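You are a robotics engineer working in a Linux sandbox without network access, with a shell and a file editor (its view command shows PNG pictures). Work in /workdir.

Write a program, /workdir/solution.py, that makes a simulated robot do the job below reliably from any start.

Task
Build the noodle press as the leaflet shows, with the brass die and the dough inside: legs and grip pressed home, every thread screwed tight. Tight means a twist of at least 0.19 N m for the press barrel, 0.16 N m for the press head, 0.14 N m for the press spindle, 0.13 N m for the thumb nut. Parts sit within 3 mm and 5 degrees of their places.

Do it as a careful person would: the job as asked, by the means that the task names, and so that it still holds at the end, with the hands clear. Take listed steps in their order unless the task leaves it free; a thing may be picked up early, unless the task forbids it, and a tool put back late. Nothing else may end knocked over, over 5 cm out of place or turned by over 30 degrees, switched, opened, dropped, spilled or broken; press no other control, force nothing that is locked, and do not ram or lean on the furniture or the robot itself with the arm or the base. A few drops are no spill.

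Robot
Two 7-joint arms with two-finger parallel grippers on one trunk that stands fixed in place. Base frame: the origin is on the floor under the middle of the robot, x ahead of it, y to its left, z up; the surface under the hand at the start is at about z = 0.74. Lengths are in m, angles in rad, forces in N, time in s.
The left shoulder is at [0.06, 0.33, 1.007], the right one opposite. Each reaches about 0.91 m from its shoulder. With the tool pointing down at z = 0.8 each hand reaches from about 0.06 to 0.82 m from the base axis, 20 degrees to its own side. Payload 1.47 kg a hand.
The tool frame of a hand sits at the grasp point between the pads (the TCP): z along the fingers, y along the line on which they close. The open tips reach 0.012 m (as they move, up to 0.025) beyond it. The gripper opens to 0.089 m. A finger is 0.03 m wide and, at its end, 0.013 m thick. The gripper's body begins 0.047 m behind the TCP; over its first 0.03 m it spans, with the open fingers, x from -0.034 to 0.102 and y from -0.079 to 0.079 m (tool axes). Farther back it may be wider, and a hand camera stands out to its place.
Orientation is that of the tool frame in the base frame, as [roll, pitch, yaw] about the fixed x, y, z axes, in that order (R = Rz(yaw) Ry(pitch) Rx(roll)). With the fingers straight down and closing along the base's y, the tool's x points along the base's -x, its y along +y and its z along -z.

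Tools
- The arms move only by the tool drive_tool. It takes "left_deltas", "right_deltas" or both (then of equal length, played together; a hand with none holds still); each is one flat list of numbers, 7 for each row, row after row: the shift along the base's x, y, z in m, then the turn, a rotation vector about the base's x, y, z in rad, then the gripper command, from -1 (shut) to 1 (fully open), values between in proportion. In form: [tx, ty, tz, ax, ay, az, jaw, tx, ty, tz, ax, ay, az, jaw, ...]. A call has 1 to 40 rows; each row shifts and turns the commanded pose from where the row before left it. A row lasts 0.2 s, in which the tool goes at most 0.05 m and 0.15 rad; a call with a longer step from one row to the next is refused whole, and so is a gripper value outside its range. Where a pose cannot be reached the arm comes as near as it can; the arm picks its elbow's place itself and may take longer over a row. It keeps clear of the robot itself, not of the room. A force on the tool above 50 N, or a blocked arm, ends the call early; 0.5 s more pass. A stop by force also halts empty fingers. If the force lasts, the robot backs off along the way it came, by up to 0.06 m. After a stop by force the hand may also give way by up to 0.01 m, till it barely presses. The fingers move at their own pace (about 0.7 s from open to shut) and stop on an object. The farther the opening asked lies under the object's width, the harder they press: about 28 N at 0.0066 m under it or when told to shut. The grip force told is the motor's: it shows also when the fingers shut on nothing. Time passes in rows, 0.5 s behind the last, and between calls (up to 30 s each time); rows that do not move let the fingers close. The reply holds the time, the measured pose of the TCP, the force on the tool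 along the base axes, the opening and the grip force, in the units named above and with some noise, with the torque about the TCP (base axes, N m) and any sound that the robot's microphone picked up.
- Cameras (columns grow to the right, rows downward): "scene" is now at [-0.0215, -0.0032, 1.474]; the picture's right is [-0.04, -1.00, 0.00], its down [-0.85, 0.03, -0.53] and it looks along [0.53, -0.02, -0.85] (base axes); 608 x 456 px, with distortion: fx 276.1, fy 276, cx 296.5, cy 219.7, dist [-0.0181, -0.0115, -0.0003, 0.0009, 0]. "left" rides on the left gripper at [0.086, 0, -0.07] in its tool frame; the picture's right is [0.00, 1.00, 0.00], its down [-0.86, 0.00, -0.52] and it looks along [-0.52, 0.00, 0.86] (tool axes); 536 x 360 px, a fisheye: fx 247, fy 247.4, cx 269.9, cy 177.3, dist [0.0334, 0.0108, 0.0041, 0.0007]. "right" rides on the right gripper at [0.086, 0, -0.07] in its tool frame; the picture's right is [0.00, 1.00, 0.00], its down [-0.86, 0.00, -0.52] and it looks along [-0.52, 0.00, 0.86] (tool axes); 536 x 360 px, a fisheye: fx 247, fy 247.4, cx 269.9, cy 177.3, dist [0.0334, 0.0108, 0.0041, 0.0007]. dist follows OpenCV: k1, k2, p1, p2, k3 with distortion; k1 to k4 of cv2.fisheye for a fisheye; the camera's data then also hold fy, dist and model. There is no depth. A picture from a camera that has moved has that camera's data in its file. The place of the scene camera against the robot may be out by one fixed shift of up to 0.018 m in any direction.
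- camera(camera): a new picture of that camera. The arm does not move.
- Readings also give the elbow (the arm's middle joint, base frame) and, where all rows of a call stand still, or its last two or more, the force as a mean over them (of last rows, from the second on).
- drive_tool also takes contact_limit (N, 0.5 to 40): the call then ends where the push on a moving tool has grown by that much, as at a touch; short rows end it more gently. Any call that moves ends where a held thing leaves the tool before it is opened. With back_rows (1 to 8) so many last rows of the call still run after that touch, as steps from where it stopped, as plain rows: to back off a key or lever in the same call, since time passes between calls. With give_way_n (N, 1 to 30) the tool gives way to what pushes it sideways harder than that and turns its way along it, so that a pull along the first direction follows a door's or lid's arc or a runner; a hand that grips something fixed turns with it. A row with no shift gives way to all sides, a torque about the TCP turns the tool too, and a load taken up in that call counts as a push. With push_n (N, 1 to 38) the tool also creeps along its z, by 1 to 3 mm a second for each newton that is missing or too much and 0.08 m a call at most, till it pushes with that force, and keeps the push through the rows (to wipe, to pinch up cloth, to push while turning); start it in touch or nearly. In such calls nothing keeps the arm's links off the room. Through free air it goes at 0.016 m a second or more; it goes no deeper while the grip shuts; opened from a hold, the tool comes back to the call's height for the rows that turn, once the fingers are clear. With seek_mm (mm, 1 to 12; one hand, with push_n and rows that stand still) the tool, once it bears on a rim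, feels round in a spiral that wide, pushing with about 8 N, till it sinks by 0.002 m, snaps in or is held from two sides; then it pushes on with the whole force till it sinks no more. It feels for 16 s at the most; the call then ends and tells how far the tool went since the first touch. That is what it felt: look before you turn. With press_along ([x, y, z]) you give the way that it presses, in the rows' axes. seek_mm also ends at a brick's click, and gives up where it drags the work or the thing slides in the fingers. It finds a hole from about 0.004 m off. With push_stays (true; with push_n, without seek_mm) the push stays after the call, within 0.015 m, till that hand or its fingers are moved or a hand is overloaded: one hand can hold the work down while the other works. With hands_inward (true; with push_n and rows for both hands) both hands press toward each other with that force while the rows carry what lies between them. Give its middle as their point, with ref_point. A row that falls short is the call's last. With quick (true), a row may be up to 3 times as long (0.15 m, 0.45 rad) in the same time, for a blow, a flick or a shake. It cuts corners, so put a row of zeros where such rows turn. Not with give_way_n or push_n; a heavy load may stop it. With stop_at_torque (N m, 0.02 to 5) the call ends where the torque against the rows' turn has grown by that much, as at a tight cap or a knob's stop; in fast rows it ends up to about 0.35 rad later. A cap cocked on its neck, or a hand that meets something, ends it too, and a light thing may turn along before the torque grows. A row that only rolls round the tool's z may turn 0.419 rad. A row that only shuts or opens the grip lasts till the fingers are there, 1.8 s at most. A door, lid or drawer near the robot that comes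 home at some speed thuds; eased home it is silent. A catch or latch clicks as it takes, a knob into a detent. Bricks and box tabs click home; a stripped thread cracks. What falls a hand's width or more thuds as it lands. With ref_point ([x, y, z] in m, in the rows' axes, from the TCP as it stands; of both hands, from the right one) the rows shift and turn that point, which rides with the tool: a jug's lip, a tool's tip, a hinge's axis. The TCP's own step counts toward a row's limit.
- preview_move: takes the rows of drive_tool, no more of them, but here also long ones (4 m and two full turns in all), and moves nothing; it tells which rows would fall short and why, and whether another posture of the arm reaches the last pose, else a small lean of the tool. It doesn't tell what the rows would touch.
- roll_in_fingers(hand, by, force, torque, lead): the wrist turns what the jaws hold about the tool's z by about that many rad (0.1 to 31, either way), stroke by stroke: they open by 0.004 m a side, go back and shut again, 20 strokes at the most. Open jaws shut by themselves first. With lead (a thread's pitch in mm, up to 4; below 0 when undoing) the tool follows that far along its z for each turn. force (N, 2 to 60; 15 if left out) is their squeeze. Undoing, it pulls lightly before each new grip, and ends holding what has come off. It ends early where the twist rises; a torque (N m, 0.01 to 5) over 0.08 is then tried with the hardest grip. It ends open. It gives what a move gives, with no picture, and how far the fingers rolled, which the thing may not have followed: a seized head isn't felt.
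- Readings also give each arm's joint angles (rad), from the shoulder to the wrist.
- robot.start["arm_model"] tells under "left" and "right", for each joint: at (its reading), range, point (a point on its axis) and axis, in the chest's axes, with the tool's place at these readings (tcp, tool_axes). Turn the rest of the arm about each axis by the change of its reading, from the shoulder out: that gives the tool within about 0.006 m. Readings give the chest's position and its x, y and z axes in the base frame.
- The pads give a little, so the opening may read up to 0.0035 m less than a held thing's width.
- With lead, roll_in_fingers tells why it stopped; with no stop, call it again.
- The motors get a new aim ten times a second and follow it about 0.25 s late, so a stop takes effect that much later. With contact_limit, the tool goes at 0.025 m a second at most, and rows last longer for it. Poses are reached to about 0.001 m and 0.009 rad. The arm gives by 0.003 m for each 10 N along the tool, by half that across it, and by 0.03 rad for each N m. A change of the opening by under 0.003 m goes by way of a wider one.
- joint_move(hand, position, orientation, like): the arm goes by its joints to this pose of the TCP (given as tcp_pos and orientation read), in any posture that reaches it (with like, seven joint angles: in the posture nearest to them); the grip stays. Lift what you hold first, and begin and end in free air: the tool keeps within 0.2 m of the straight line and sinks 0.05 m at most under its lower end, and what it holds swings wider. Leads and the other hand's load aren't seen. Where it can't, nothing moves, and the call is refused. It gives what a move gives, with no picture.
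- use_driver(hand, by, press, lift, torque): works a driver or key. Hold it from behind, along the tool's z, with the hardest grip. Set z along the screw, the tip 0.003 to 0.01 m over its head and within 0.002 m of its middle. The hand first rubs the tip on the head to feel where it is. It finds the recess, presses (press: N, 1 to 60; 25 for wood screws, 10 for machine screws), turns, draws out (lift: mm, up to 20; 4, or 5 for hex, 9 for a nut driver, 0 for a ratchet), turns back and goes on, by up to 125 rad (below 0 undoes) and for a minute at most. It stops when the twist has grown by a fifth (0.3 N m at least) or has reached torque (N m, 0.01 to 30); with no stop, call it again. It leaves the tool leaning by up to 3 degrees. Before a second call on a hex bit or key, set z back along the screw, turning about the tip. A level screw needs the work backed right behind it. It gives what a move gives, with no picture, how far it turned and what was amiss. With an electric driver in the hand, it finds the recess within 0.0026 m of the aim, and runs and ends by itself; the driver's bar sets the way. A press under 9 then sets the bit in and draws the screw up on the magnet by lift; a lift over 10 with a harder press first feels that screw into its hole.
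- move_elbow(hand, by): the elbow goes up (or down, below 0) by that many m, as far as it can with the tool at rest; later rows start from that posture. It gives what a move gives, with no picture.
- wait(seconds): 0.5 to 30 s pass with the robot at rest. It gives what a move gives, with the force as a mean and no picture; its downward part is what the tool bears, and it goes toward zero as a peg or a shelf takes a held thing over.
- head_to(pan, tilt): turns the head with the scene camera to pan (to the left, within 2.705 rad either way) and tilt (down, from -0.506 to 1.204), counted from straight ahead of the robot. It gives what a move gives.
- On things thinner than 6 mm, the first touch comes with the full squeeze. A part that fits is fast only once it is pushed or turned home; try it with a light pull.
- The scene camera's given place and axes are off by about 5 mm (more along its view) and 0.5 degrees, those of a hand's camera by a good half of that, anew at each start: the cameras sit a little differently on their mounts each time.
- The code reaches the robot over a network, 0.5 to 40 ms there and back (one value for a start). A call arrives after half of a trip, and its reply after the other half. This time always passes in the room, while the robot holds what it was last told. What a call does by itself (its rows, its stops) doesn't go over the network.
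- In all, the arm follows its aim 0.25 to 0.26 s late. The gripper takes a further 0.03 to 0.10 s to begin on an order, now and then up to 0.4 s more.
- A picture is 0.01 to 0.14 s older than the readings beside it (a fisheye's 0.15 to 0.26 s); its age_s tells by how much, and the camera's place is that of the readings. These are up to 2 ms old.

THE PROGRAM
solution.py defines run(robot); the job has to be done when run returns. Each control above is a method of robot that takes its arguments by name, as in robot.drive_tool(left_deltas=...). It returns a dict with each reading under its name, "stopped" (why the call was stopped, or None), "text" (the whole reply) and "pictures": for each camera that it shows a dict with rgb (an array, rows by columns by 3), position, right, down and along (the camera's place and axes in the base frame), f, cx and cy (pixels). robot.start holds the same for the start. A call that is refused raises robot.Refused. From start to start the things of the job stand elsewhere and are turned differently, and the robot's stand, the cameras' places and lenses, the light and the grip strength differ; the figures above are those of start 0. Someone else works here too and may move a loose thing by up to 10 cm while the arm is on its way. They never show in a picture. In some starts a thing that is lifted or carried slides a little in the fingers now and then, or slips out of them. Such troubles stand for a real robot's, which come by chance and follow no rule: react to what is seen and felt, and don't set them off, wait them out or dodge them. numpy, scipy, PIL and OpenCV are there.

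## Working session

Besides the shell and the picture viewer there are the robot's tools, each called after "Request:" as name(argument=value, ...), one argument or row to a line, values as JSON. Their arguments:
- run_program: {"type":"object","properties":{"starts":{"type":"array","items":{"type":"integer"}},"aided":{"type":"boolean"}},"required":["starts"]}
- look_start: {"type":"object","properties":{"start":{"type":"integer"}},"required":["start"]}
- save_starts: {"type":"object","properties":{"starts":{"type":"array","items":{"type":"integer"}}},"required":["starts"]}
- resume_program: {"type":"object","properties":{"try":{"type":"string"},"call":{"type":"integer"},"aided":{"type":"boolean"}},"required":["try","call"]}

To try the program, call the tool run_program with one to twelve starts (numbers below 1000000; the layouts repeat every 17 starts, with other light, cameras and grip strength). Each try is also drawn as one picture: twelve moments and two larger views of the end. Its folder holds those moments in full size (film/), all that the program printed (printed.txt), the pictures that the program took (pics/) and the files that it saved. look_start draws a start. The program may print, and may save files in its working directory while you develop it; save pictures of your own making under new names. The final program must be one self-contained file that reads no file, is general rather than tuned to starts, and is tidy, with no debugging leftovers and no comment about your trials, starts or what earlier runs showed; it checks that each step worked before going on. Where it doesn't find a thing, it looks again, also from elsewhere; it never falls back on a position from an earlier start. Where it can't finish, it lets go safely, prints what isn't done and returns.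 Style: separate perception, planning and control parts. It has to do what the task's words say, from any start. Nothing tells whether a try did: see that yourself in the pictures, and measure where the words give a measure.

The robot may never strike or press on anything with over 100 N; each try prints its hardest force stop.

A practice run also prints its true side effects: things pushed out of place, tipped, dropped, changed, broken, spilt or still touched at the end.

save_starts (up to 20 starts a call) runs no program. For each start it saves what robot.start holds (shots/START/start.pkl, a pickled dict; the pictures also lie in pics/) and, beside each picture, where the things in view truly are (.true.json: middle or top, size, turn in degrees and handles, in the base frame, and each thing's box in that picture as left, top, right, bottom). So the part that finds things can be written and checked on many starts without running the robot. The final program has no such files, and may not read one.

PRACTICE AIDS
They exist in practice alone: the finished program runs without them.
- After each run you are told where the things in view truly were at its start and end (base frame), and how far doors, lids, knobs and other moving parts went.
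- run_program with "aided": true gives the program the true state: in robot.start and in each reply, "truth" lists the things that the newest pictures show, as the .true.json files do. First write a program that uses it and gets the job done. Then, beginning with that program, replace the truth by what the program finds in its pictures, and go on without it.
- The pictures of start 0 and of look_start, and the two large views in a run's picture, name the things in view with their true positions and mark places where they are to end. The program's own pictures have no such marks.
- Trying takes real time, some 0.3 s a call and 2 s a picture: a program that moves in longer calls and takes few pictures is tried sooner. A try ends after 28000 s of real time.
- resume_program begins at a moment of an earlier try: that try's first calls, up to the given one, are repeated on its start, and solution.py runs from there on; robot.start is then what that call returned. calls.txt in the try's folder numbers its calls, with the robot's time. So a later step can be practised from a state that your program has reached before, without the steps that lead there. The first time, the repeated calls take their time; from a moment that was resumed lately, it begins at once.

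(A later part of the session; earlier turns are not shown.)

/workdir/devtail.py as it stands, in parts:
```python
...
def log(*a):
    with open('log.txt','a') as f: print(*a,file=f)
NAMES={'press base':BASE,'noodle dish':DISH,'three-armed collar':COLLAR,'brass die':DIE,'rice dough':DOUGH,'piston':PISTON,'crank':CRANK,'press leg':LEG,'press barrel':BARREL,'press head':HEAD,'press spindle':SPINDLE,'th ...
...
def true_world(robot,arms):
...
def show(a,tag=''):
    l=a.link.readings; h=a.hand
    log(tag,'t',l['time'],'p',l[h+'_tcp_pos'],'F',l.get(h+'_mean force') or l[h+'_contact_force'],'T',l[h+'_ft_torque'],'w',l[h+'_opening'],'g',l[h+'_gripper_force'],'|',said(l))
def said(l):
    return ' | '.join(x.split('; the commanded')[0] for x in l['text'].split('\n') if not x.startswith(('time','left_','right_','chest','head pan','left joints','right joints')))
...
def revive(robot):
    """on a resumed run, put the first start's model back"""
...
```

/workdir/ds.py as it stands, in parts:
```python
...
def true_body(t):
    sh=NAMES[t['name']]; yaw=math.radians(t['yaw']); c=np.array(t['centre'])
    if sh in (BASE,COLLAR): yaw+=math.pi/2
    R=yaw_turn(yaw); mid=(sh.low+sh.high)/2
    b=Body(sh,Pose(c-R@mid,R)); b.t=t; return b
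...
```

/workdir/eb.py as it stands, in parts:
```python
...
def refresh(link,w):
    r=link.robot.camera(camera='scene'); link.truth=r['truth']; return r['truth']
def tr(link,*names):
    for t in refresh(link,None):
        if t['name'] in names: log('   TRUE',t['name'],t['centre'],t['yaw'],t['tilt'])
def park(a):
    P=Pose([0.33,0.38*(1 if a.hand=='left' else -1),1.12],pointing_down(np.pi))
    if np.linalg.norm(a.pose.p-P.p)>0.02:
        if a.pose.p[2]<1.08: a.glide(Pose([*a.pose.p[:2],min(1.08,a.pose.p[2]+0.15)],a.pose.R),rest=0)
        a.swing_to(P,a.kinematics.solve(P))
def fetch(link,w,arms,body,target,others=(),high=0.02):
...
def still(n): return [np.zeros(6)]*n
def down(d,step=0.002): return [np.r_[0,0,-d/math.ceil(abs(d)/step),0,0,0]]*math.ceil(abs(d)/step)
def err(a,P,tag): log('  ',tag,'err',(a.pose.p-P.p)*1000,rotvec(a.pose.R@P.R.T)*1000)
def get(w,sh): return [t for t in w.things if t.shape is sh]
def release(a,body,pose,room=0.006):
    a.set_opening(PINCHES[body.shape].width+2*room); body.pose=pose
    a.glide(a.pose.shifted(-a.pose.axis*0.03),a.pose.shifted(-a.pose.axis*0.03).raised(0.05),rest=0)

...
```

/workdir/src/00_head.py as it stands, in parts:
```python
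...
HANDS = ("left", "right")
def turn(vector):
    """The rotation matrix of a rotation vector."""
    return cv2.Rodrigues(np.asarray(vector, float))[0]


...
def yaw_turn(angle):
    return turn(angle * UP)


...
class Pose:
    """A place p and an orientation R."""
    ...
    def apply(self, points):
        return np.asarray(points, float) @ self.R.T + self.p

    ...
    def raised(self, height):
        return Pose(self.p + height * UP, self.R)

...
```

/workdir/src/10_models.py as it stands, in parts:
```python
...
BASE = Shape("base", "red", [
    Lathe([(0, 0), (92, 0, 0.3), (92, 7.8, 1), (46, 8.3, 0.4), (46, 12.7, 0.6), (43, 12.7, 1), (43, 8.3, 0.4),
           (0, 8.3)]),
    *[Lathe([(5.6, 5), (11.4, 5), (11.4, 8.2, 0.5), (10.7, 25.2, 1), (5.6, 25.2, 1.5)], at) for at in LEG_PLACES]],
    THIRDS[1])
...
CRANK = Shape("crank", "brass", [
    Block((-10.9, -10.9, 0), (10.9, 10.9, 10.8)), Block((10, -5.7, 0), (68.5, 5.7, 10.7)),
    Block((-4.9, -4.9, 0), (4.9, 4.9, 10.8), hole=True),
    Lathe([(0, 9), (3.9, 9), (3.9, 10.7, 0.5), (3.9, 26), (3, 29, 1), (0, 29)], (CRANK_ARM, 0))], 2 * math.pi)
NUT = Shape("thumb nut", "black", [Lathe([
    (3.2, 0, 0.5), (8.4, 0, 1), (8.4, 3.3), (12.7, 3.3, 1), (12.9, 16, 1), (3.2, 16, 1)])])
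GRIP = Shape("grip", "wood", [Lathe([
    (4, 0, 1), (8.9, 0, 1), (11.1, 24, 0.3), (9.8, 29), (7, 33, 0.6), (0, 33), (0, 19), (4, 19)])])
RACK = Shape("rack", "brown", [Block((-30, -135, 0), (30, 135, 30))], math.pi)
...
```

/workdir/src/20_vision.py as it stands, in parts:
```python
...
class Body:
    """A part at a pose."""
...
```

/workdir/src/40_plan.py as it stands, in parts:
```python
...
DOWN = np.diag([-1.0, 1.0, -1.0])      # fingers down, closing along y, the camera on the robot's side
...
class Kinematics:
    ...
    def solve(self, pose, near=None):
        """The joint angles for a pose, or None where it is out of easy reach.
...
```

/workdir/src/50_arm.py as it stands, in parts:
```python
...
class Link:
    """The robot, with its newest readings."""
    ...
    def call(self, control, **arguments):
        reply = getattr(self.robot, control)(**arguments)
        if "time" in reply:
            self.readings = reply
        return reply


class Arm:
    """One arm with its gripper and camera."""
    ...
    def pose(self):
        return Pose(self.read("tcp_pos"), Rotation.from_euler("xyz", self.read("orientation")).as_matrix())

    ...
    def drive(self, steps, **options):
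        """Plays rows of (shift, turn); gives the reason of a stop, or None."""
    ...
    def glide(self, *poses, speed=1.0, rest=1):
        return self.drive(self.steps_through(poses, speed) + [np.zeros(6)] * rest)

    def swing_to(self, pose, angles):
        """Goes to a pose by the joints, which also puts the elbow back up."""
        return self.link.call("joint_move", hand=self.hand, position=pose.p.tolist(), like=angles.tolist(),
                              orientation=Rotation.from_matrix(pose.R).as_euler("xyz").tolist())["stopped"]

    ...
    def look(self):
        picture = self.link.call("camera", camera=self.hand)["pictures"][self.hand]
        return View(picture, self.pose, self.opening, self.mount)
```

```bash
cd /workdir && cat src/40_plan.py src/42_grasp.py src/50_arm.py; cat devtail.py mk.sh
```

```text
# ======================================================================================
# PLANNING
# ======================================================================================

DOWN = np.diag([-1.0, 1.0, -1.0])      # fingers down, closing along y, the camera on the robot's side


def pointing_down(yaw):
    """The tool's orientation with the fingers down and the camera looking toward that bearing."""
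    return yaw_turn(yaw) @ DOWN


class Kinematics:
    """An arm's joints. Postures are sought with the elbow up, in line with the hand, so it stays off the walls."""

    def __init__(self, start, hand):
        model = start["arm_model"][hand]
        self.zero, self.limits = np.array(model["at"]), np.array(model["range"])
        self.points, self.axes = np.array(model["point"]), unit(model["axis"])
        self.tool = Pose(model["tcp"], Rotation.from_matrix(np.array(model["tool_axes"]).T).as_matrix())
        self.chest = Pose(start["chest position"], np.array(start["chest axes"]).T)
        self.shoulder = self.chest.apply(self.points[0])

    def forward(self, angles):
        """The tool's pose, and each joint's place and axis."""
        R, p = self.chest.R, self.chest.p
        points, axes = np.empty((7, 3)), np.empty((7, 3))
        for i in range(7):
            points[i], axes[i] = R @ self.points[i] + p, R @ self.axes[i]
            R = R @ turn(self.axes[i] * (angles[i] - self.zero[i]))
            p = points[i] - R @ self.points[i]
        return Pose(p, R) @ self.tool, points, axes

    def _first_guess(self, pose):
        wrist = pose.apply([0, 0, -0.2]) - self.shoulder
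        bearing = math.atan2(wrist[1], wrist[0]) * np.sign(self.axes[0][2])
        stretch = np.clip((np.hypot(*wrist[:2]) - 0.25) / 0.45, 0, 1)
        angles = np.array([bearing, 1.3 * stretch - 0.4, 0, 2.7 - 1.6 * stretch, 0, 0.8 + 0.4 * stretch, 0])
        tool, _, axes = self.forward(angles)
        angles[6] = rotvec(swing(pose.axis, tool.axis) @ pose.R @ tool.R.T) @ axes[6]
        return angles

    def solve(self, pose, near=None):
        """The joint angles for a pose, or None where it is out of easy reach.

        With near, the posture follows on from that one, so the wrist does not unwind on the way.
        """
        angles = self._first_guess(pose) if near is None else np.array(near, float)
        free = [0, 1, 3, 4, 5, 6]
        for _ in range(40):
            tool, points, axes = self.forward(angles)
            error = np.r_[pose.p - tool.p, 0.3 * cv2.Rodrigues(pose.R @ tool.R.T)[0].ravel()]
            if np.abs(error).max() < 2e-4:
                break
            jacobian = np.r_[np.cross(axes, tool.p - points).T, 0.3 * axes.T][:, free]
            step = jacobian.T @ np.linalg.solve(jacobian @ jacobian.T + 2e-4 * np.eye(6), error)
            angles[free] += step / max(1, np.abs(step).max() / 0.5)
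        else:
            return None
        if near is None:
            angles[6] = wrap(angles[6])
        margins = np.array([0.1, 0.1, 0.1, 0.06, 0.1, 0.1, 0.12])
        within = (angles > self.limits[:, 0] + margins).all() and (angles < self.limits[:, 1] - margins).all()
        return angles if within and angles[3] > 0.75 else None


def hand_boxes(opening):
    """Boxes round the whole hand with its camera, in the tool frame."""
    return finger_boxes(opening) + [(np.array([0.03, -0.025, -0.14]), np.array([0.104, 0.025, -0.048])),
                                    (np.array([-0.05, -0.05, -0.29]), np.array([0.05, 0.05, -0.16]))]


def box_distance(points, low, high):
    return np.linalg.norm(np.maximum(np.maximum(low - points, points - high), 0), axis=1)


def box_corners(low, high):
    return np.array([np.where([i & 1, i & 2, i & 4], high, low) for i in range(8)])


class World:
    """What is known of the table and the things on it."""

    def __init__(self, table, board, shoulders):
        self.table, self.board = table, board
        self.things = []
        angle, height = (grid.ravel() for grid in np.meshgrid(np.arange(0, 6.28, 0.3), np.arange(0.74, 1.1, 0.02)))
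        self.fixed = np.vstack([np.c_[x + 0.085 * np.cos(angle), y + 0.085 * np.sin(angle), height]
                                for x, y, _ in shoulders])

    def on_board(self, points, margin=0.0):
        local = self.board.pose.local(points)[..., :2]
        return (np.abs(local) < self.board.shape.high[:2] - margin).all(-1)

    def floor(self, points):
        """The height of the board or table under these points."""
        return np.where(self.on_board(points), self.board.top[2], self.table)

    def cloud(self, without=()):
        return np.vstack([self.fixed] + [body.points() for body in self.things if body not in without])

    def clearance(self, tool, opening, cloud):
        """The least distance from the hand to the cloud's points, and its least height over the table or board."""
        local = tool.local(cloud[np.abs(cloud - tool.p).max(1) < 0.32])
        boxes = hand_boxes(opening)
        gap = min(box_distance(local, low, high).min(initial=1.0) for low, high in boxes)
        corners = tool.apply(np.vstack([box_corners(low, high) for low, high in boxes]))
        return gap, (corners[:, 2] - np.where(self.on_board(corners, -0.004), self.board.top[2], self.table)).min()


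class Pinch:
    """How the fingers take a part, in mm: its width there, the point between the fingertips, the room beside it."""

    def __init__(self, width, tips, room=8, roll=0.0, spins=None):
        self.width, self.tips, self.room = width * MM, np.array(tips, float) * MM, room * MM
        self.roll, self.spins = roll, spins

    def tool(self, spin, flip=False):
        """The tool's pose in the part's frame."""
        R = turn([self.roll, 0, 0]) @ yaw_turn(math.pi * flip) @ DOWN
        return Pose(R=yaw_turn(spin)) @ Pose(self.tips - R[:, 2] * tip_reach(self.width), R)


PINCHES = {
    LEG: Pinch(15.2, (0, 0, 26), 9),
    DISH: Pinch(3, (0, 44, 10), 8, roll=-0.43),
    COLLAR: Pinch(53.4, (0, 0, 9.3), 7),
    DIE: Pinch(46.6, (0, 0, 11), 7),
    BARREL: Pinch(53.6, (0, 0, 42), 7),
    DOUGH: Pinch(38.4, (0, 0, 25), 8),
    PISTON: Pinch(15.8, (0, 0, 18), 8),
    HEAD: Pinch(31.8, (0, 0, 19), 8),
    SPINDLE: Pinch(28, (0, 0, 52), 9),
    CRANK: Pinch(21.8, (6, 0, 2), 7, spins=(0, math.pi)),
    NUT: Pinch(25, (0, 0, 4.5), 7),
    GRIP: Pinch(21.8, (0, 0, 10), 7),
}
# ======================================================================================
# CONTROL
# ======================================================================================

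WIDEST = 0.089


class Trouble(Exception):
    """A step did not go as planned."""


class Dropped(Trouble):
    """The held part is no longer in the fingers."""


class Link:
    """The robot, with its newest readings."""

    def __init__(self, robot):
        self.robot, self.readings = robot, robot.start

    def call(self, control, **arguments):
        reply = getattr(self.robot, control)(**arguments)
        if "time" in reply:
            self.readings = reply
        return reply


class Arm:
    """One arm with its gripper and camera."""

    def __init__(self, link, hand):
        self.link, self.hand = link, hand
        self.kinematics = Kinematics(link.robot.start, hand)
        self.mount = Mount()
        self.asked = self.opening      # the opening that the fingers were last told
        self.load = None               # the body in the fingers

    def read(self, name):
        return np.array(self.link.readings[f"{self.hand}_{name}"], float)

    @property
    def pose(self):
        return Pose(self.read("tcp_pos"), Rotation.from_euler("xyz", self.read("orientation")).as_matrix())

    @property
    def opening(self):
        return float(self.read("opening"))

    @property
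    def angles(self):
        return self.read("joint angles")

    def drive(self, steps, **options):
        """Plays rows of (shift, turn); gives the reason of a stop, or None."""
        jaw = float(np.clip(2 * self.asked / WIDEST - 1, -1, 1))
        for first in range(0, len(steps), 40):
            rows = [float(value) for step in steps[first:first + 40] for value in (*step, jaw)]
            stopped = self.link.call("drive_tool", **{f"{self.hand}_deltas": rows}, **options)["stopped"]
            if stopped:
                return stopped
        return None

    def steps_through(self, poses, speed=1.0):
        """Rows along straight legs through these poses, starting and ending gently."""
        poses = [self.pose] + list(poses)
        shifts = [b.p - a.p for a, b in zip(poses, poses[1:])]
        turns = [rotvec(b.R @ a.R.T) for a, b in zip(poses, poses[1:])]
        marks = np.r_[0, np.cumsum([max(np.linalg.norm(s) / 0.047, np.linalg.norm(t) / 0.14, 1e-6) / speed
                                    for s, t in zip(shifts, turns)])]
        ramp = int(np.clip(math.ceil(2.2 * math.sqrt(marks[-1] * speed)), 1, 4))
        pace = np.convolve(np.ones(math.ceil(marks[-1])), np.hanning(ramp + 2)[1:-1])
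        steps, last = [], poses[0]
        for mark in np.cumsum(pace) / pace.sum() * marks[-1]:
            leg = min(np.searchsorted(marks, mark, "right"), len(shifts)) - 1
            share = (mark - marks[leg]) / (marks[leg + 1] - marks[leg])
            pose = Pose(poses[leg].p + share * shifts[leg], turn(share * turns[leg]) @ poses[leg].R)
            steps.append(np.r_[pose.p - last.p, rotvec(pose.R @ last.R.T)])
            last = pose
        return steps

    def glide(self, *poses, speed=1.0, rest=1):
        return self.drive(self.steps_through(poses, speed) + [np.zeros(6)] * rest)

    def swing_to(self, pose, angles):
        """Goes to a pose by the joints, which also puts the elbow back up."""
        return self.link.call("joint_move", hand=self.hand, position=pose.p.tolist(), like=angles.tolist(),
                              orientation=Rotation.from_matrix(pose.R).as_euler("xyz").tolist())["stopped"]

    def set_opening(self, width):
        self.asked = float(np.clip(width, 0, WIDEST))
        return self.drive([np.zeros(6)])

    def look(self):
        picture = self.link.call("camera", camera=self.hand)["pictures"][self.hand]
        return View(picture, self.pose, self.opening, self.mount)


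# ---- dev helpers
import time,pickle,traceback
T0=time.time()
np.set_printoptions(precision=4,suppress=True,linewidth=200)
def log(*a):
    with open('log.txt','a') as f: print(*a,file=f)
NAMES={'press base':BASE,'noodle dish':DISH,'three-armed collar':COLLAR,'brass die':DIE,'rice dough':DOUGH,'piston':PISTON,'crank':CRANK,'press leg':LEG,'press barrel':BARREL,'press head':HEAD,'press spindle':SPINDLE,'thumb nut':NUT,'wooden grip':GRIP,'steel die':STEEL_DIE}
def true_body(t):
    sh=NAMES[t['name']]; yaw=math.radians(t['yaw']); c=np.array(t['centre'])
    if sh in (BASE,COLLAR): yaw+=math.pi/2
    R=yaw_turn(yaw); mid=(sh.low+sh.high)/2
    return Body(sh,Pose(c-R@mid,R))
def true_world(robot,arms):
    T=robot.start['truth']; legs=sorted([t['centre'] for t in T if t['name']=='press leg'],key=lambda c:c[1])
    m=np.array(legs[1]); yaw=math.atan2(legs[2][1]-legs[0][1],legs[2][0]-legs[0][0])-math.pi/2; R=yaw_turn(yaw)
    w=World(0.74,Body(BOARD,Pose((m+R@[-0.12,-0.31,0])*[1,1,0]+[0,0,0.74],R)),[a.kinematics.shoulder for a in arms.values()])
    w.things=[true_body(t) for t in T if t['name'] in NAMES]+[Body(RACK,Pose((m+R@[0,-0.035,0])*[1,1,0]+[0,0,0.75],R))]
    y,z=(g.ravel() for g in np.meshgrid(np.arange(-0.45,0.06,0.01),np.arange(0,0.28,0.01)))
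    y2,x2,z2=(g.ravel() for g in np.meshgrid(np.arange(0.45,0.6,0.02),np.arange(-0.2,0.25,0.02),np.arange(0,0.09,0.02)))
    w.fixed=np.vstack([w.fixed,w.board.pose.apply(np.c_[0.23+0.3*z,y,z]),w.board.pose.apply(np.c_[x2,y2,z2])])
    return w
def show(a,tag=''):
    l=a.link.readings; h=a.hand
    log(tag,'t',l['time'],'p',l[h+'_tcp_pos'],'F',l.get(h+'_mean force') or l[h+'_contact_force'],'T',l[h+'_ft_torque'],'w',l[h+'_opening'],'g',l[h+'_gripper_force'],'|',said(l))
def said(l):
    return ' | '.join(x.split('; the commanded')[0] for x in l['text'].split('\n') if not x.startswith(('time','left_','right_','chest','head pan','left joints','right joints')))
def st(link,*names):
    for t in link.readings['truth']:
        if t['name'] in names: log('   TRUE',t['name'],t['centre'],t['yaw'],t['tilt'],t['foot_top_z'])
import os,json
SEED=int(os.getcwd().split('start')[-1]) if 'start' in os.getcwd() else -1
def revive(robot):
    """on a resumed run, put the first start's model back"""
    f=f'/workdir/starts/{SEED}.pkl'
    if robot.start['time']<0.01:
        if 'truth' in robot.start or not os.path.exists(f): pickle.dump(dict(robot.start),open(f,'wb'))
        return False
    old=pickle.load(open(f,'rb'))
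    for k in ('arm_model','truth'):
        if k in old: robot.start[k]=old[k]
    return True
#!/bin/bash
# mk.sh experiment.py : sources + dev helpers + experiment
cd /workdir; cat src/*.py devtail.py "$@" > solution.py; python3 -m py_compile solution.py && date
```

```bash
cd /workdir && cat eb.py e3.py; echo ------; cat e4.py; echo ------; cat vt.py ds.py f1.py
```

```text
CIRCLE=np.arange(0,2*np.pi,np.pi/8)
def plan(w,arms,body,target,others=()):
    pin=PINCHES[body.shape]; op=pin.width+2*pin.room; best=None
    cloud=w.cloud([body]+list(others)); own=body.points()
    for a in arms.values():
        picks=[]
        for spin in (pin.spins or CIRCLE):
            for flip in ((0,1) if pin.roll else (0,)):
                G=pin.tool(spin,flip); T=body.pose@G
                q=a.kinematics.solve(T)
                if q is None or a.kinematics.solve(T.raised(0.12),q) is None: continue
                gap,h=w.clearance(T,op,cloud)
                if gap<0.002 or h<0.0005: continue
                picks.append((min(gap,0.02)-0.002*abs(q[6]),spin,flip,G,T,q))
        places=[]
        for s,spin,flip,G,T,q in sorted(picks,key=lambda t:-t[0])[:6]:
            per=body.shape.period if body.shape not in (SPINDLE,CRANK) else (0 if body.shape is SPINDLE else np.pi/2)
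            for k in (np.arange(0,6.28,per) if per else CIRCLE):
                U=target@Pose(R=yaw_turn(k))@G
                q2=a.kinematics.solve(U)
                if q2 is None or a.kinematics.solve(U.raised(0.045),q2) is None: continue
                gap,h=w.clearance(U,pin.width+0.012,w.cloud([body]+list(others)))
                sc=s+min(gap,0.02)-0.002*abs(q2[6])-0.002*abs(q2[6]-q[6])-0.05*max(0,1.5-q2[3])
                if abs(q2[6]-q[6])<2.8 and (best is None or sc>best[0]): best=(sc,a,G,T,q,U,q2,gap)
    return best
def refresh(link,w):
    r=link.robot.camera(camera='scene'); link.truth=r['truth']; return r['truth']
def tr(link,*names):
    for t in refresh(link,None):
        if t['name'] in names: log('   TRUE',t['name'],t['centre'],t['yaw'],t['tilt'])
def park(a):
    P=Pose([0.33,0.38*(1 if a.hand=='left' else -1),1.12],pointing_down(np.pi))
    if np.linalg.norm(a.pose.p-P.p)>0.02:
        if a.pose.p[2]<1.08: a.glide(Pose([*a.pose.p[:2],min(1.08,a.pose.p[2]+0.15)],a.pose.R),rest=0)
        a.swing_to(P,a.kinematics.solve(P))
def fetch(link,w,arms,body,target,others=(),high=0.02):
    for k in range(4):
        try: return fetch1(link,w,arms,body,target,others,high=high)
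        except Dropped as e:
            a=e.args[1]; log('DROP',body.shape.name,link.readings['time'],e.args[0][:20],'tool',a.pose.p,'from',body.pose.p); park(a)
            ts=[t for t in refresh(link,w) if NAMES.get(t['name']) is body.shape]
            ts=[t for t in ts if not any(o is not body and np.linalg.norm(o.middle-t['centre'])<0.006 for o in get(w,body.shape))]
            log('   now',[(t['centre'],t['yaw'],t['tilt']) for t in ts])
            if not ts or ts[0]['tilt']>8: raise Trouble('fell over')
            body.pose=true_body(ts[0]).pose
def fetch1(link,w,arms,body,target,others=(),above=0.008,high=0.02):
    b=plan(w,arms,body,target,others)
    if b is None: raise Trouble('no plan '+body.shape.name)
    sc,a,G,T,q,U,q2,gap=b; pin=PINCHES[body.shape]
    for o in arms.values():
        if o is not a: park(o)
    log('==',body.shape.name,a.hand,'q7',round(q[6],2),round(q2[6],2),'gap',round(gap,3))
    top=max(t.points()[:,2].max() for t in w.things if t is not body)
    H=Pose([*T.p[:2],max(top+0.06,T.p[2]+0.09)],T.R)
    a.asked=pin.width+2*pin.room
    a.glide(Pose([*a.pose.p[:2],max(a.pose.p[2],top+0.06)],a.pose.R),rest=0)
    a.swing_to(H,a.kinematics.solve(H))
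    s=a.glide(T.raised(0.02),T,speed=0.6); 
    a.set_opening(0); show(a,'grip %s'%s)
    lift=max(top+0.015-body.pose.p[2],0.03); z=max(T.p[2]+lift,U.p[2]+high)
    s=a.glide(T.raised(0.03),Pose([*T.p[:2],z],T.R),rest=0)
    if s: raise Dropped(s,a)
    s=a.glide(Pose([*U.p[:2],z],U.R),rest=0)
    if s: raise Dropped(s,a)
    return a,U
def still(n): return [np.zeros(6)]*n
def down(d,step=0.002): return [np.r_[0,0,-d/math.ceil(abs(d)/step),0,0,0]]*math.ceil(abs(d)/step)
def err(a,P,tag): log('  ',tag,'err',(a.pose.p-P.p)*1000,rotvec(a.pose.R@P.R.T)*1000)
def get(w,sh): return [t for t in w.things if t.shape is sh]
def release(a,body,pose,room=0.006):
    a.set_opening(PINCHES[body.shape].width+2*room); body.pose=pose
    a.glide(a.pose.shifted(-a.pose.axis*0.03),a.pose.shifted(-a.pose.axis*0.03).raised(0.05),rest=0)

def legs(link,w,arms,base):
    for i,leg in enumerate(get(w,LEG)):
        tg=base.pose@Pose(np.r_[LEG_PLACES[i],26-14]*MM)
        a,U=fetch(link,w,arms,leg,tg,high=0.03)
        a.glide(U.raised(0.018)); a.drive(down(0.02),give_way_n=2,contact_limit=8); a.drive(still(4),push_n=10); show(a,'push')
        release(a,leg,tg)
def dish(link,w,arms,base):
    d=get(w,DISH)[0]; tg=base.pose.raised(0.0096)
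    a,U=fetch(link,w,arms,d,tg)
    a.glide(U.raised(0.01),speed=0.5); a.drive(down(0.016),contact_limit=3); err(a,U,'touch')
    release(a,d,tg)
def collar(link,w,arms,base):
    c=get(w,COLLAR)[0]; tg=base.pose.raised(0.086)
    a,U=fetch(link,w,arms,c,tg,high=0.03)
    a.glide(U.raised(0.018)); a.drive(down(0.02),give_way_n=2,contact_limit=8); err(a,U,'give')
    release(a,c,tg)
def put(link,w,arms,base,sh,z,above,limit=4,give=True,others=(),extra=0.003):
    c=get(w,sh)[0]; tg=base.pose.raised(z)
    a,U=fetch(link,w,arms,c,tg,high=above+0.015,others=others)
    a.glide(U.raised(above)); err(a,U.raised(above),'above'); show(a)
    a.drive(down(above+extra),contact_limit=limit,**({'give_way_n':2} if give else {})); show(a,'down'); err(a,U,'down')
    return a,U,c,tg
def roll(a,U,**k):
    a.link.call('roll_in_fingers',hand=a.hand,**k); show(a,'roll %s'%k); err(a,U,'roll'); a.asked=a.opening
def screw(link,a,U,name,pitch,torque,n,turns=2.5):
    for k in range(n):
        r=link.call('roll_in_fingers',hand=a.hand,by=6.28*turns,force=20,torque=torque,lead=pitch); a.asked=a.opening
        log('  roll',r['time'],said(r)); err(a,U,''); tr(link,name)
        if r['stopped']: break
        a.glide(Pose([*U.p[:2],a.pose.p[2]],U.R))
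def now(link,name): return [true_body(t) for t in refresh(link,None) if t['name']==name][0]
def run(robot):
    resumed=revive(robot)
    link=Link(robot); arms={h:Arm(link,h) for h in HANDS}; w=true_world(robot,arms)
    base=get(w,BASE)[0]; log(base.pose.p,base.pose.yaw)
    try:
        legs(link,w,arms,base); dish(link,w,arms,base); collar(link,w,arms,base)
        a,U,c,tg=put(link,w,arms,base,DIE,0.094,0.014); release(a,c,tg)
        a,U,c,tg=put(link,w,arms,base,BARREL,0.0945,0.022)
        screw(link,a,U,'press barrel',3,0.29,2,3); release(a,c,tg)
        a,U,c,tg=put(link,w,arms,base,DOUGH,0.1695-0.021,0.026,extra=0); release(a,c,base.pose.raised(0.097),0.004)
        a,U,c,tg=put(link,w,arms,base,PISTON,0.1695-0.022,0.027,extra=0); release(a,c,base.pose.raised(0.137),0.002)
        a,U,c,tg=put(link,w,arms,base,HEAD,0.1595,0.016)
        screw(link,a,U,'press head',3,0.24,2,3); release(a,c,tg)
        a,U,c,tg=put(link,w,arms,base,SPINDLE,0.1665,0.034); tr(link,'press spindle')
        screw(link,a,U,'press spindle',1.75,0.21,4); release(a,c,tg); park(a)
        sp=now(link,'press spindle'); c.pose=sp.pose; log('CALL crank',link.readings['time'],sp.pose.p,sp.pose.yaw)
        a,U,c,tg=put(link,w,arms,sp,CRANK,0.0707,0.028,limit=6); release(a,c,tg); park(a); tr(link,'crank','press spindle')
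        cr=now(link,'crank'); c.pose=cr.pose
        a,U,c,tg=put(link,w,arms,sp,NUT,0.0814,0.017); tr(link,'thumb nut')
        screw(link,a,U,'thumb nut',1.0,0.19,8,1.5); release(a,c,tg); park(a); tr(link,'crank','press spindle','press base')
        cr=now(link,'crank'); pin=Body(GRIP,Pose(cr.pose.apply([0.061,0,0])))
        a,U,c,tg=put(link,w,arms,pin,GRIP,0.0107,0.024,limit=5); tr(link,'wooden grip')
        for f in (6,10,14):
            a.drive(still(5),push_n=f); show(a,'push%d'%f); err(a,U,'push')
        a.drive(down(-0.004,0.001),contact_limit=3); show(a,'pull'); err(a,U,'pull')
        release(a,c,tg); park(a); tr(link,'wooden grip','crank','thumb nut')
        for yaw in (0.9,-1.5):
            R=yaw_turn(yaw)@turn([0,-0.75,0])@DOWN; P=Pose(base.pose.p+[0,0,0.17]-R@[-0.517,0,0.856]*0.24-R@[0.086,0,-0.07],R)
            a=arms['right' if yaw>0 else 'left']; q=a.kinematics.solve(P)
            if q is not None: a.swing_to(P,q); a.drive(still(2)); a.look(); park(a)
    except Exception: log(traceback.format_exc())
------
SURVEY=[(0.36,0.44,-1),(0.58,0.42,-1),(0.60,0.20,1),(0.36,0.18,1),(0.38,0.10,-1),(0.55,0.08,-1)]
def survey(link,arms,rec,phase):
    for h in HANDS:
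        a=arms[h]; s=1 if h=='left' else -1; a.asked=0.089
        for o in arms.values():
            if o is not a: park(o)
        if a.opening<0.085: a.set_opening(0.089)
        for x,y,d in SURVEY:
            P=Pose([x,s*y,1.05],pointing_down(s*d*np.pi/2)); q=a.kinematics.solve(P)
            if q is None: log('no ik',x,y,h); continue
            a.swing_to(P,q); shot(link,a,rec,phase)
    park(a)
    r=link.robot.camera(camera='scene'); rec.append(dict(phase=phase,hand='scene',pic=r['pictures']['scene'],truth=r['truth']))
def shot(link,a,rec,phase):
    r=link.robot.camera(camera=a.hand); rec.append(dict(phase=phase,hand=a.hand,pic=r['pictures'][a.hand],p=a.pose.p,R=a.pose.R,opening=a.opening,truth=r['truth']))
def run(robot):
    revive(robot)
    link=Link(robot); arms={h:Arm(link,h) for h in HANDS}; w=true_world(robot,arms); rec=[]; rng=np.random.default_rng(SEED)
    try:
        survey(link,arms,rec,'first')
        if SEED<112:
            for sh in (LEG,SPINDLE,LEG,GRIP,DOUGH,BARREL,DIE,HEAD,PISTON,NUT,CRANK):
                b=get(w,sh)
                if not b: continue
                b=b[rng.integers(len(b))]
                if getattr(b,'done',0): continue
                b.done=1
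                pl=plan(w,arms,b,b.pose)
                if pl is None: log('no plan',sh.name); continue
                sc,a,G,T,q,U,q2,gap=pl; pin=PINCHES[sh]
                for o in arms.values():
                    if o is not a: park(o)
                H=Pose([*T.p[:2],0.95],T.R); q=a.kinematics.solve(H)
                if q is None: continue
                a.asked=pin.width+2*pin.room; a.glide(Pose([*a.pose.p[:2],max(0.97,a.pose.p[2])],a.pose.R),rest=0); a.swing_to(H,q); a.glide(T.raised(0.02),T,speed=0.6); a.set_opening(0)
                h=rng.uniform(0.05,0.16); s=a.glide(T.raised(h),rest=0); side=rng.random()<0.4
                a.asked=pin.width+0.02
                v=unit([0.45,0,0]-T.p*[1,1,0])*0.035*side
                if not s: a.drive([np.r_[v,0,0,0]]*3+still(2))
                log('drop',sh.name,round(h,2),side,b.pose.p,s and s[:50])
                a.glide(Pose([*a.pose.p[:2],max(0.97,a.pose.p[2])],a.pose.R),rest=0)
            survey(link,arms,rec,'second')
            seen={}
            for t in rec[-1]['truth']: log('  ',t['name'],t['centre'],t['tilt'])
    except Exception: log(traceback.format_exc())
    for r in rec: r['pic']['rgb']=cv2.imencode('.png',r['pic']['rgb'])[1]
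    pickle.dump(rec,open('rec.pkl','wb'))
------
"""dev tools on top of the sources"""
import glob,json,pickle,re,sys,time
exec(''.join(open(f).read() for f in sorted(glob.glob('/workdir/src/[0-3]*.py'))))
np.set_printoptions(precision=4,suppress=True,linewidth=160)
DOWN=np.array([[-1.,0,0],[0,1,0],[0,0,-1]])
CAMPOSE=Pose([0.086,0,-0.07],np.array([[0,1,0],[-0.8558,0,-0.5173],[-0.5173,0,0.8558]]).T)
def loadview(f,mount,opening=0.089):
    f=f[:-4] if f.endswith('.png') else f
    p=json.load(open(f+'.json')); p['rgb']=cv2.imread(f+'.png')[:,:,::-1].copy()
    v=View(p,Pose(),opening,mount); v.tool=v.given@CAMPOSE.inverse(); v.name=f; return v
def overlay(v,bodies,centre=None,half=None,size=400,gain=1.3,draw=True):
    b=bodies[0]; c=v.project(b.middle if centre is None else np.array(centre))
    if half is None:
        pp=v.project(b.points()); half=max(12,np.abs(pp-c).max()*1.15)
    s=size/(2*half)
    M=np.array([[-s,0,size/2+s*c[0]],[0,-s,size/2+s*c[1]]])
    im=cv2.warpAffine(np.clip(v.rgb[:,:,::-1]*gain,0,255).astype(np.uint8),M,(size,size),flags=cv2.INTER_CUBIC)
    for b in bodies if draw else ():
        pts=b.outline(v)[0]
        for q in v.project(b.pose.apply(pts))@M[:,:2].T+M[:,2]:
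            cv2.circle(im,(int(q[0]*16),int(q[1]*16)),12,(255,0,255),-1,cv2.LINE_AA,4)
    return im
def sheet(ims,f='/workdir/m1.png',n=5):
    ims=list(ims)
    while len(ims)%n and len(ims)>n: ims.append(ims[0]*0)
    cv2.imwrite(f,np.vstack([np.hstack(ims[i:i+n]) for i in range(0,len(ims),n)]))
def tune(pairs,reach=1.2):
    """per circle: suggested radius and height changes from the residuals of (body,view) pairs"""
    acc={}
    sh=pairs[0][0].shape
    names=[]
    for si,so in enumerate(sh.solids):
        if isinstance(so,Lathe): names+=[(f'L({r*1e3:.1f},{z*1e3:.1f})',so.at) for (r,z),w in zip(so.outline,so.weights) if w]
        else: names+=[(None,None)]*12
    fl=sh.samples()[4]
    for b,v in pairs:
        o=b.outline(v)
        if len(o[0])<4: continue
        m=Match(v,b,o,reach); sl=m.slopes@b.pose.R
        for i,n in enumerate(m.numbers):
            if n>=0:
                key,at=names[n]
                if key is None: continue
            else: at=fl[-1-n,:2]; key=f'F r={fl[-1-n,2]*1e3:.0f} z~{round(fl[-1-n,3]*100)*10}'
            rad=unit(o[0][i,:2]-at)
            acc.setdefault(key,[]).append((sl[i,:2]@rad,sl[i,2],m.offsets[i],m.trust[i],m.agreement[i]))
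    for k,a in acc.items():
        a=np.array(a); J=a[:,:2]*1e-3; w=a[:,3]
        if k[0]=='F': J[:,1]=0
        x=np.linalg.solve(J.T@(J*w[:,None])+np.eye(2)*0.5,J.T@(w*a[:,2]))
        print(f'   {k:20s} n={len(a):4d} dr={x[0]:+.2f} dz={x[1]:+.2f} agree={a[:,4].mean():.2f}')
from vt import *
NAMES={'press base':BASE,'noodle dish':DISH,'three-armed collar':COLLAR,'brass die':DIE,'rice dough':DOUGH,'piston':PISTON,'crank':CRANK,'press leg':LEG,'press barrel':BARREL,'press head':HEAD,'press spindle':SPINDLE,'thumb nut':NUT,'wooden grip':GRIP,'steel die':STEEL_DIE}
SEEDS=[102,103,104,105,107,108,111,113,115,116]
def load(S,phase='first',run='015'):
    rec=[r for r in pickle.load(open(f'/workdir/runs/{run}_start{S}/rec.pkl','rb')) if r['phase']==phase]
    M={h:Mount() for h in HANDS}; V=[]; T=[]
    for r in rec:
        r['pic']['rgb']=cv2.imdecode(r['pic']['rgb'],1)
        for t in r['truth']:
            if not any(u['name']==t['name'] and np.linalg.norm(np.array(u['centre'])-t['centre'])<0.02 for u in T): T.append(t)
        if r['hand']!='scene': V.append(View(r['pic'],Pose(r['p'],r['R']),r['opening'],M[r['hand']]))
    return V,T,(rec[-1]['pic'] if rec else None)
def true_body(t):
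    sh=NAMES[t['name']]; yaw=math.radians(t['yaw']); c=np.array(t['centre'])
    if sh in (BASE,COLLAR): yaw+=math.pi/2
    R=yaw_turn(yaw); mid=(sh.low+sh.high)/2
    b=Body(sh,Pose(c-R@mid,R)); b.t=t; return b
def true_fixed(T):
    out=[]
    for n,sh in (('green board',BOARD),('wooden block',RACK)):
        t=[t for t in T if t['name']==n][0]; out.append(Body(sh,Pose(np.array(t['centre'])-[0,0,sh.height/2],yaw_turn(math.radians(t['yaw']+90)))))
    return out
from ds import *
ims=[]
for S in SEEDS:
    V,T,_=load(S); t=time.time()
    for m in {v.mount for v in V}: m.balance([v for v in V if v.mount is m])
    b=find_board(V); r=find_rack(V,b); C=find_clutter(V,b); tb,tr=true_fixed(T)
    print(S,V[0].mount.green,(b.pose.p-tb.pose.p)[:2]*1e3,round((b.pose.yaw-tb.pose.yaw)*1e3),round(b.support,2),r and ((r.pose.p-tr.pose.p)[:2]*1e3,round((r.pose.yaw-tr.pose.yaw)*1e3),round(r.support,2)),len(C),round(time.time()-t,1))
    P=b.pose.apply(level_grid((-0.3,-0.6),(0.5,0.7),0.0025,0.0))
    tot=0;wt=0
    for v in V:
        px=v.project(P); w=v.sample(v.open_pixels(),px,cv2.BORDER_CONSTANT)*unit(v.camera.p-P)[...,2]**12; tot=tot+w[...,None]*v.sample(v.rgb,px); wt=wt+w
    im=np.clip(tot/(wt[...,None]+1e-9)*1.3,0,255).astype(np.uint8)[:,:,::-1].copy()
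    for q in b.pose.local(C)[-0:][::1]: im[int((q[0]+0.3)/0.0025+.5)%320,int((q[1]+0.6)/0.0025+.5)%520]=(255*q[2]/0.28,0,255)
    ims.append(im[::-1,::-1])
sheet(ims[:9],n=3)
```

```bash
cd /workdir && ls runs | tr '\n' ' '; for d in runs/01[1-4]_*; do echo "== $d"; tail -n 4 $d/log.txt 2>/dev/null | cut -c1-260; tail -n 2 $d/calls.txt | cut -c1-200; done
```

```text
002_start15 003_start0 004_start0 005_start0 006_start0 007_start0 008_start1 008_start15 008_start6 008_start9 009_start12 009_start13 009_start16 009_start5 010_start1 010_start12 010_start16 010_start3 010_start5 011_start12 011_start16 012_start12 012_start16 013_start12 013_start16 014_start16 014_start24 014_start33 014_start7 015_start102 015_start103 015_start104 015_start105 015_start107 015_start108 015_start111 015_start113 015_start115 015_start116 == runs/011_start12
   TRUE three-armed collar [0.495, 0.017, 0.845] -90.0 0
   TRUE press leg [0.548, 0.017, 0.807] -135.0 0
   TRUE press leg [0.44, 0.079, 0.807] -135.0 0
   TRUE press leg [0.44, -0.046, 0.807] -134.0 0
72 134.6 s drive_tool
73 134.6 s camera
== runs/011_start16
   TRUE three-armed collar [0.471, 0.055, 0.845] 150.0 0
   TRUE press leg [0.552, 0.07, 0.807] -135.0 0
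   TRUE press leg [0.445, 0.132, 0.807] -135.0 0
   TRUE press leg [0.444, 0.008, 0.807] -127.0 0
70 132.1 s drive_tool
71 132.1 s camera
== runs/012_start12
   TRUE press base [0.475, 0.017, 0.763] -90.0 0
   TRUE press barrel [0.475, 0.018, 0.886] 37.0 0
3.079 3.079
regrip t 175.7 p [0.4744, 0.0182, 0.9019] F [0.0, 0.06, 0.16] T [0.02, 0.01, -0.02] w 0.0534 g 28.6 | stops so far: 1, the hardest at 50 N
98 176.6 s drive_tool
99 177.9 s drive_tool
== runs/012_start16
roll {'by': 6.28, 'force': 20, 'torque': 0.3, 'lead': 2.5} t 248.6 p [0.4796, 0.0705, 0.9083] F [-0.1, 0.06, 0.18] T [0.0, 0.01, 0.0] w 0.068 g 0.0 | fingers rolled: 0.035 | strokes: 2 | stopped: the twist at the wrist rose to the torque asked for
   roll err [-0.4     0.5    -0.4773] [   0.3629  -10.6194 -258.2733]
   TRUE press base [0.48, 0.07, 0.763] -90.0 0
   TRUE press barrel [0.48, 0.07, 0.882] 68.0 0
88 249.9 s drive_tool
89 251.2 s drive_tool
== runs/013_start12
   TRUE press spindle [0.476, 0.017, 0.963] -148.0 0
   TRUE press base [0.476, 0.017, 0.763] -90.0 0
   TRUE rice dough [0.477, 0.017, 0.868] 158.0 0
   TRUE piston [0.476, 0.017, 0.902] 135.0 0
147 548.2 s camera
148 549.7 s drive_tool
== runs/013_start16
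    if s: raise Trouble(s)
          ^^^^^^^^^^^^^^^^
<run_path>.Trouble: stopped in row 6 (right hand): the held thing left the tool; the commanded pose is now the measured one

61 126.4 s drive_tool
62 128.8 s drive_tool
== runs/014_start16
    if not ts or ts[0]['tilt']>8: raise Trouble('fell over')
                                  ^^^^^^^^^^^^^^^^^^^^^^^^^^
<run_path>.Trouble: fell over

124 368.9 s joint_move
125 368.9 s camera
== runs/014_start24
    return self.link.call("joint_move", hand=self.hand, position=pose.p.tolist(), like=angles.tolist(),
                                                                                       ^^^^^^^^^^^^^
AttributeError: 'NoneType' object has no attribute 'tolist'

114 342.8 s drive_tool
115 347.1 s drive_tool
== runs/014_start33
    return self.link.call("joint_move", hand=self.hand, position=pose.p.tolist(), like=angles.tolist(),
                                                                                       ^^^^^^^^^^^^^
AttributeError: 'NoneType' object has no attribute 'tolist'

103 271.4 s joint_move
104 272.5 s drive_tool
== runs/014_start7
    return self.link.call("joint_move", hand=self.hand, position=pose.p.tolist(), like=angles.tolist(),
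                                                                                       ^^^^^^^^^^^^^
AttributeError: 'NoneType' object has no attribute 'tolist'

115 345.4 s drive_tool
116 349.8 s drive_tool
```

```bash
cd /workdir && cat e2.py | head -50; ls start0/pics; ls shots | head -30 | tr '\n' ' '
```

```text
CIRCLE=np.arange(0,2*np.pi,np.pi/8)
def plan(w,arms,body,target,others=()):
    pin=PINCHES[body.shape]; op=pin.width+2*pin.room; best=None
    cloud=w.cloud([body]+list(others)); own=body.points()
    for a in arms.values():
        picks=[]
        for spin in (pin.spins or CIRCLE):
            for flip in ((0,1) if pin.roll else (0,)):
                G=pin.tool(spin,flip); T=body.pose@G
                q=a.kinematics.solve(T)
                if q is None or a.kinematics.solve(T.raised(0.12),q) is None: continue
                gap,h=w.clearance(T,op,cloud)
                if gap<0.002 or h<0.0005: continue
                picks.append((min(gap,0.02)-0.002*abs(q[6]),spin,flip,G,T,q))
        places=[]
        for s,spin,flip,G,T,q in sorted(picks,key=lambda t:-t[0])[:6]:
            per=body.shape.period if body.shape not in (SPINDLE,CRANK) else (0 if body.shape is SPINDLE else np.pi/2)
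            for k in (np.arange(0,6.28,per) if per else CIRCLE):
                U=target@Pose(R=yaw_turn(k))@G
                q2=a.kinematics.solve(U)
                if q2 is None or a.kinematics.solve(U.raised(0.045),q2) is None: continue
                gap,h=w.clearance(U,pin.width+0.012,w.cloud([body]+list(others)))
                sc=s+min(gap,0.02)-0.002*abs(q2[6])-0.002*abs(q2[6]-q[6])-0.05*max(0,1.5-q2[3])
                if abs(q2[6]-q[6])<2.8 and (best is None or sc>best[0]): best=(sc,a,G,T,q,U,q2,gap)
    return best
def refresh(link,w):
    r=link.robot.camera(camera='scene'); link.truth=r['truth']; return r['truth']
def tr(link,*names):
    for t in refresh(link,None):
        if t['name'] in names: log('   TRUE',t['name'],t['centre'],t['yaw'],t['tilt'])
def park(a):
    P=Pose([0.33,0.38*(1 if a.hand=='left' else -1),1.12],pointing_down(np.pi))
    if np.linalg.norm(a.pose.p-P.p)>0.02:
        if a.pose.p[2]<1.08: a.glide(Pose([*a.pose.p[:2],min(1.08,a.pose.p[2]+0.15)],a.pose.R),rest=0)
        a.swing_to(P,a.kinematics.solve(P))
def fetch(link,w,arms,body,target,others=(),above=0.008,high=0.02):
    b=plan(w,arms,body,target,others)
    if b is None: raise Trouble('no plan '+body.shape.name)
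    sc,a,G,T,q,U,q2,gap=b; pin=PINCHES[body.shape]
    for o in arms.values():
        if o is not a: park(o)
    log('==',body.shape.name,a.hand,'q7',round(q[6],2),round(q2[6],2),'gap',round(gap,3))
    top=max(t.points()[:,2].max() for t in w.things if t is not body)
    H=Pose([*T.p[:2],max(top+0.06,T.p[2]+0.09)],T.R)
    a.asked=pin.width+2*pin.room
    a.glide(Pose([*a.pose.p[:2],max(a.pose.p[2],top+0.06)],a.pose.R),rest=0)
    a.swing_to(H,a.kinematics.solve(H))
    s=a.glide(T.raised(0.02),T,speed=0.6); 
    a.set_opening(0); show(a,'grip %s'%s)
    lift=max(top+0.015-body.pose.p[2],0.03); z=max(T.p[2]+lift,U.p[2]+high)
000_left.json
000_left.png
000_right.json
000_right.png
000_scene.json
000_scene.png
0 1 10 11 12 13 14 15 16 2 3 4 5 6 7 8 9 
```

```bash
cd /workdir && tail -n 30 runs/013_start12/log.txt | cut -c1-250; tail -n 6 runs/013_start12/calls.txt; ls starts; ls runs/013_start12
```

```text
  roll 355.9 fingers rolled: 0.209 | strokes: 2 | stopped: the twist at the wrist rose to the torque asked for
    err [-0.3     0.2    -1.5467] [  -9.8346   -4.5352 -333.3843]
   TRUE press head [0.476, 0.017, 0.927] -5.0 0
   TRUE press base [0.476, 0.017, 0.763] -90.0 0
CALL spindle 358.0
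== spindle left q7 0.1 -0.14 gap 0.045
grip None t 371.4 p [0.71, 0.2998, 0.817] F [0.0, -0.13, 0.07] T [0.02, 0.01, -0.02] w 0.027 g 27.1 | 
   above err [-0.2  0.   0.8] [-1.8316 -0.9983  3.3976]
 t 377.4 p [0.4758, 0.017, 1.0276] F [0.0, 0.7, -0.7] T [-0.01, 0.01, 0.0] w 0.027 g 28.3 | 
down t 379.6 p [0.4762, 0.017, 1.0115] F [-0.5, 0.7, -1.4] T [0.01, 0.0, 0.0] w 0.027 g 28.2 | 
   down err [ 0.2  0.  -2.3] [-1.8316 -0.9983  3.3976]
   TRUE press spindle [0.476, 0.017, 0.981] 0.0 0
  roll 406.6 fingers rolled: 6.283 | strokes: 4
    err [ 0.2 -0.3 -4.8] [5.3683 0.2972 3.391 ]
   TRUE press spindle [0.476, 0.017, 0.973] -1.0 0
  roll 433.9 fingers rolled: 6.283 | strokes: 4
    err [-0.5  0.  -6.8] [15.9735  1.0223  3.3345]
   TRUE press spindle [0.476, 0.017, 0.971] 0.0 0
  roll 483.2 fingers rolled: 12.566 | strokes: 6
    err [ -0.1  -0.4 -10. ] [26.5813  0.28   -0.7784]
   TRUE press spindle [0.476, 0.017, 0.967] 0.0 0
  roll 532.8 fingers rolled: 12.566 | strokes: 6
    err [  0.3  -0.9 -13.4] [38.6017 -6.0686  0.0348]
   TRUE press spindle [0.476, 0.017, 0.964] 0.0 0
  roll 548.2 fingers rolled: 1.885 | strokes: 3 | stopped: the twist at the wrist rose to the torque asked for
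    err [ -0.5  -0.7 -14.4] [   41.7794    14.6175 -1537.1396]
   TRUE press spindle [0.476, 0.017, 0.963] -148.0 0
   TRUE press base [0.476, 0.017, 0.763] -90.0 0
   TRUE rice dough [0.477, 0.017, 0.868] 158.0 0
   TRUE piston [0.476, 0.017, 0.902] 135.0 0
143 532.8 s camera
144 548.2 s roll_in_fingers
145 548.2 s camera
146 548.2 s camera
147 548.2 s camera
148 549.7 s drive_tool
102.pkl
103.pkl
104.pkl
105.pkl
107.pkl
108.pkl
111.pkl
113.pkl
115.pkl
116.pkl
12.pkl
16.pkl
24.pkl
33.pkl
7.pkl
calls.txt
film
film.png
log.txt
pics
printed.txt
solution.py
```

```bash
cd /workdir && cat > e5.py <<'EOF'
def roll(a,U,**k):
    a.link.call('roll_in_fingers',hand=a.hand,**k); show(a,'roll %s'%k); err(a,U,'roll'); a.asked=a.opening
def put(link,w,arms,base,sh,z,above,limit=4,give=True,others=(),extra=0.003):
    c=get(w,sh)[0]; tg=base.pose.raised(z)
    a,U=fetch(link,w,arms,c,tg,high=above+0.015,others=others)
    a.glide(U.raised(above)); err(a,U.raised(above),'above'); show(a); a.look()
    a.drive(down(above+extra),contact_limit=limit,**({'give_way_n':2} if give else {})); show(a,'down'); err(a,U,'down')
    return a,U,c,tg
def screw(link,a,U,name,pitch,torque,n,turns=2.5):
    for k in range(n):
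        r=link.call('roll_in_fingers',hand=a.hand,by=6.28*turns,force=20,torque=torque,lead=pitch); a.asked=a.opening
        log('  roll',r['time'],said(r)); err(a,U,''); tr(link,name,'crank','press spindle')
        if r['stopped']: break
        a.glide(Pose([*U.p[:2],a.pose.p[2]],U.R))
def now(link,name): return [true_body(t) for t in refresh(link,None) if t['name']==name][0]
def run(robot):
    resumed=revive(robot)
    link=Link(robot); arms={h:Arm(link,h) for h in HANDS}; w=true_world(robot,arms)
    try:
        a=arms['left']; a.glide(a.pose.raised(0.05)); park(a)
        T=refresh(link,None)
        w.things=[true_body(t) for t in T if t['name'] in NAMES]+get(w,RACK)
        for t in T: log(t['name'],t['centre'],t.get('yaw'),t.get('tilt'))
        base=get(w,BASE)[0]
        sp=now(link,'press spindle'); log('CALL crank',link.readings['time'],sp.pose.p,sp.pose.yaw)
        a,U,c,tg=put(link,w,arms,sp,CRANK,0.0707,0.028,limit=6); tr(link,'crank','press spindle'); release(a,c,tg); park(a); tr(link,'crank','press spindle')
        cr=now(link,'crank'); c.pose=cr.pose
        log('CALL nut',link.readings['time'])
        a,U,c,tg=put(link,w,arms,sp,NUT,0.0814,0.017); tr(link,'thumb nut')
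        screw(link,a,U,'thumb nut',1.0,0.19,8,1.5); release(a,c,tg); park(a); tr(link,'crank','press spindle','press base')
        cr=now(link,'crank'); pin=Body(GRIP,Pose(cr.pose.apply([0.061,0,0])))
        log('CALL grip',link.readings['time'])
        a,U,c,tg=put(link,w,arms,pin,GRIP,0.0107,0.024,limit=5); tr(link,'wooden grip')
        for f in (6,10,14):
            a.drive(still(5),push_n=f); show(a,'push%d'%f); err(a,U,'push')
        a.drive(down(-0.004,0.001),contact_limit=3); show(a,'pull'); err(a,U,'pull')
        release(a,c,tg); park(a); tr(link,'wooden grip','crank','thumb nut')
        for yaw in (0.9,-1.5):
            R=yaw_turn(yaw)@turn([0,-0.75,0])@DOWN; P=Pose(base.pose.p+[0,0,0.17]-R@[-0.517,0,0.856]*0.24-R@[0.086,0,-0.07],R)
            a=arms['right' if yaw>0 else 'left']; q=a.kinematics.solve(P)
            if q is not None: a.swing_to(P,q); a.drive(still(2)); a.look(); park(a)
    except Exception: log(traceback.format_exc())
EOF
./mk.sh eb.py e5.py
```

```text
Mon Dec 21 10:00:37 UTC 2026
```

Request:
resume_program(
  try="013_start12",
  call=148,
  aided=true,
)

```text
start 12: the program ran to its end; ended at 583 s after 19 calls; force stops 0; side effects: none; picture: runs/016_start12/film.png
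truly, at the start (base frame, m): press base middle [0.476, 0.017, 0.763], turned -90.0 degrees; noodle dish middle [0.439, 0.386, 0.763], turned 101.0 degrees; three-armed collar middle [0.436, 0.216, 0.758], turned -100.0 degrees; brass die middle [0.365, -0.262, 0.759], turned 124.0 degrees; rice dough middle [0.517, -0.411, 0.77], turned 116.0 degrees; piston middle [0.545, -0.246, 0.764], turned 107.0 degrees; crank middle [0.403, -0.135, 0.764], turned -99.0 degrees; press leg middle [0.622, 0.398, 0.81], turned -90.0 degrees; press leg middle [0.623, 0.328, 0.81], turned -90.0 degrees; press leg middle [0.624, 0.258, 0.81], turned -90.0 degrees; press barrel middle [0.57, -0.159, 0.787], turned -123.0 degrees; press head middle [0.595, -0.332, 0.767], turned -12.0 degrees; press spindle middle [0.71, 0.299, 0.786], turned 48.0 degrees; thumb nut middle [0.322, -0.139, 0.752], turned 113.0 degrees; wooden grip middle [0.444, -0.389, 0.766], turned -145.0 degrees; steel die middle [0.472, -0.138, 0.759], turned -90.0 degrees
truly, at the end (base frame, m): press base middle [0.476, 0.017, 0.763], turned -90.0 degrees; noodle dish middle [0.475, 0.017, 0.773], turned 66.0 degrees; three-armed collar middle [0.494, 0.017, 0.845], turned -89.0 degrees; piston middle [0.494, -0.319, 0.764], turned 108.0 degrees; crank middle [0.493, -0.01, 1.0], turned -57.0 degrees; press leg middle [0.548, 0.017, 0.807], turned -135.0 degrees; press leg middle [0.439, 0.079, 0.807], turned -135.0 degrees; press leg middle [0.44, -0.046, 0.807], turned -135.0 degrees; press barrel middle [0.476, 0.017, 0.882], turned 161.0 degrees; press head middle [0.476, 0.017, 0.927], turned -39.0 degrees; press spindle middle [0.476, 0.017, 0.963], turned -147.0 degrees; thumb nut middle [0.322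, -0.139, 0.752], turned 112.0 degrees; wooden grip middle [0.444, -0.389, 0.766], turned -145.0 degrees; orange t-shirt middle [0.438, 0.612, 0.778]
```

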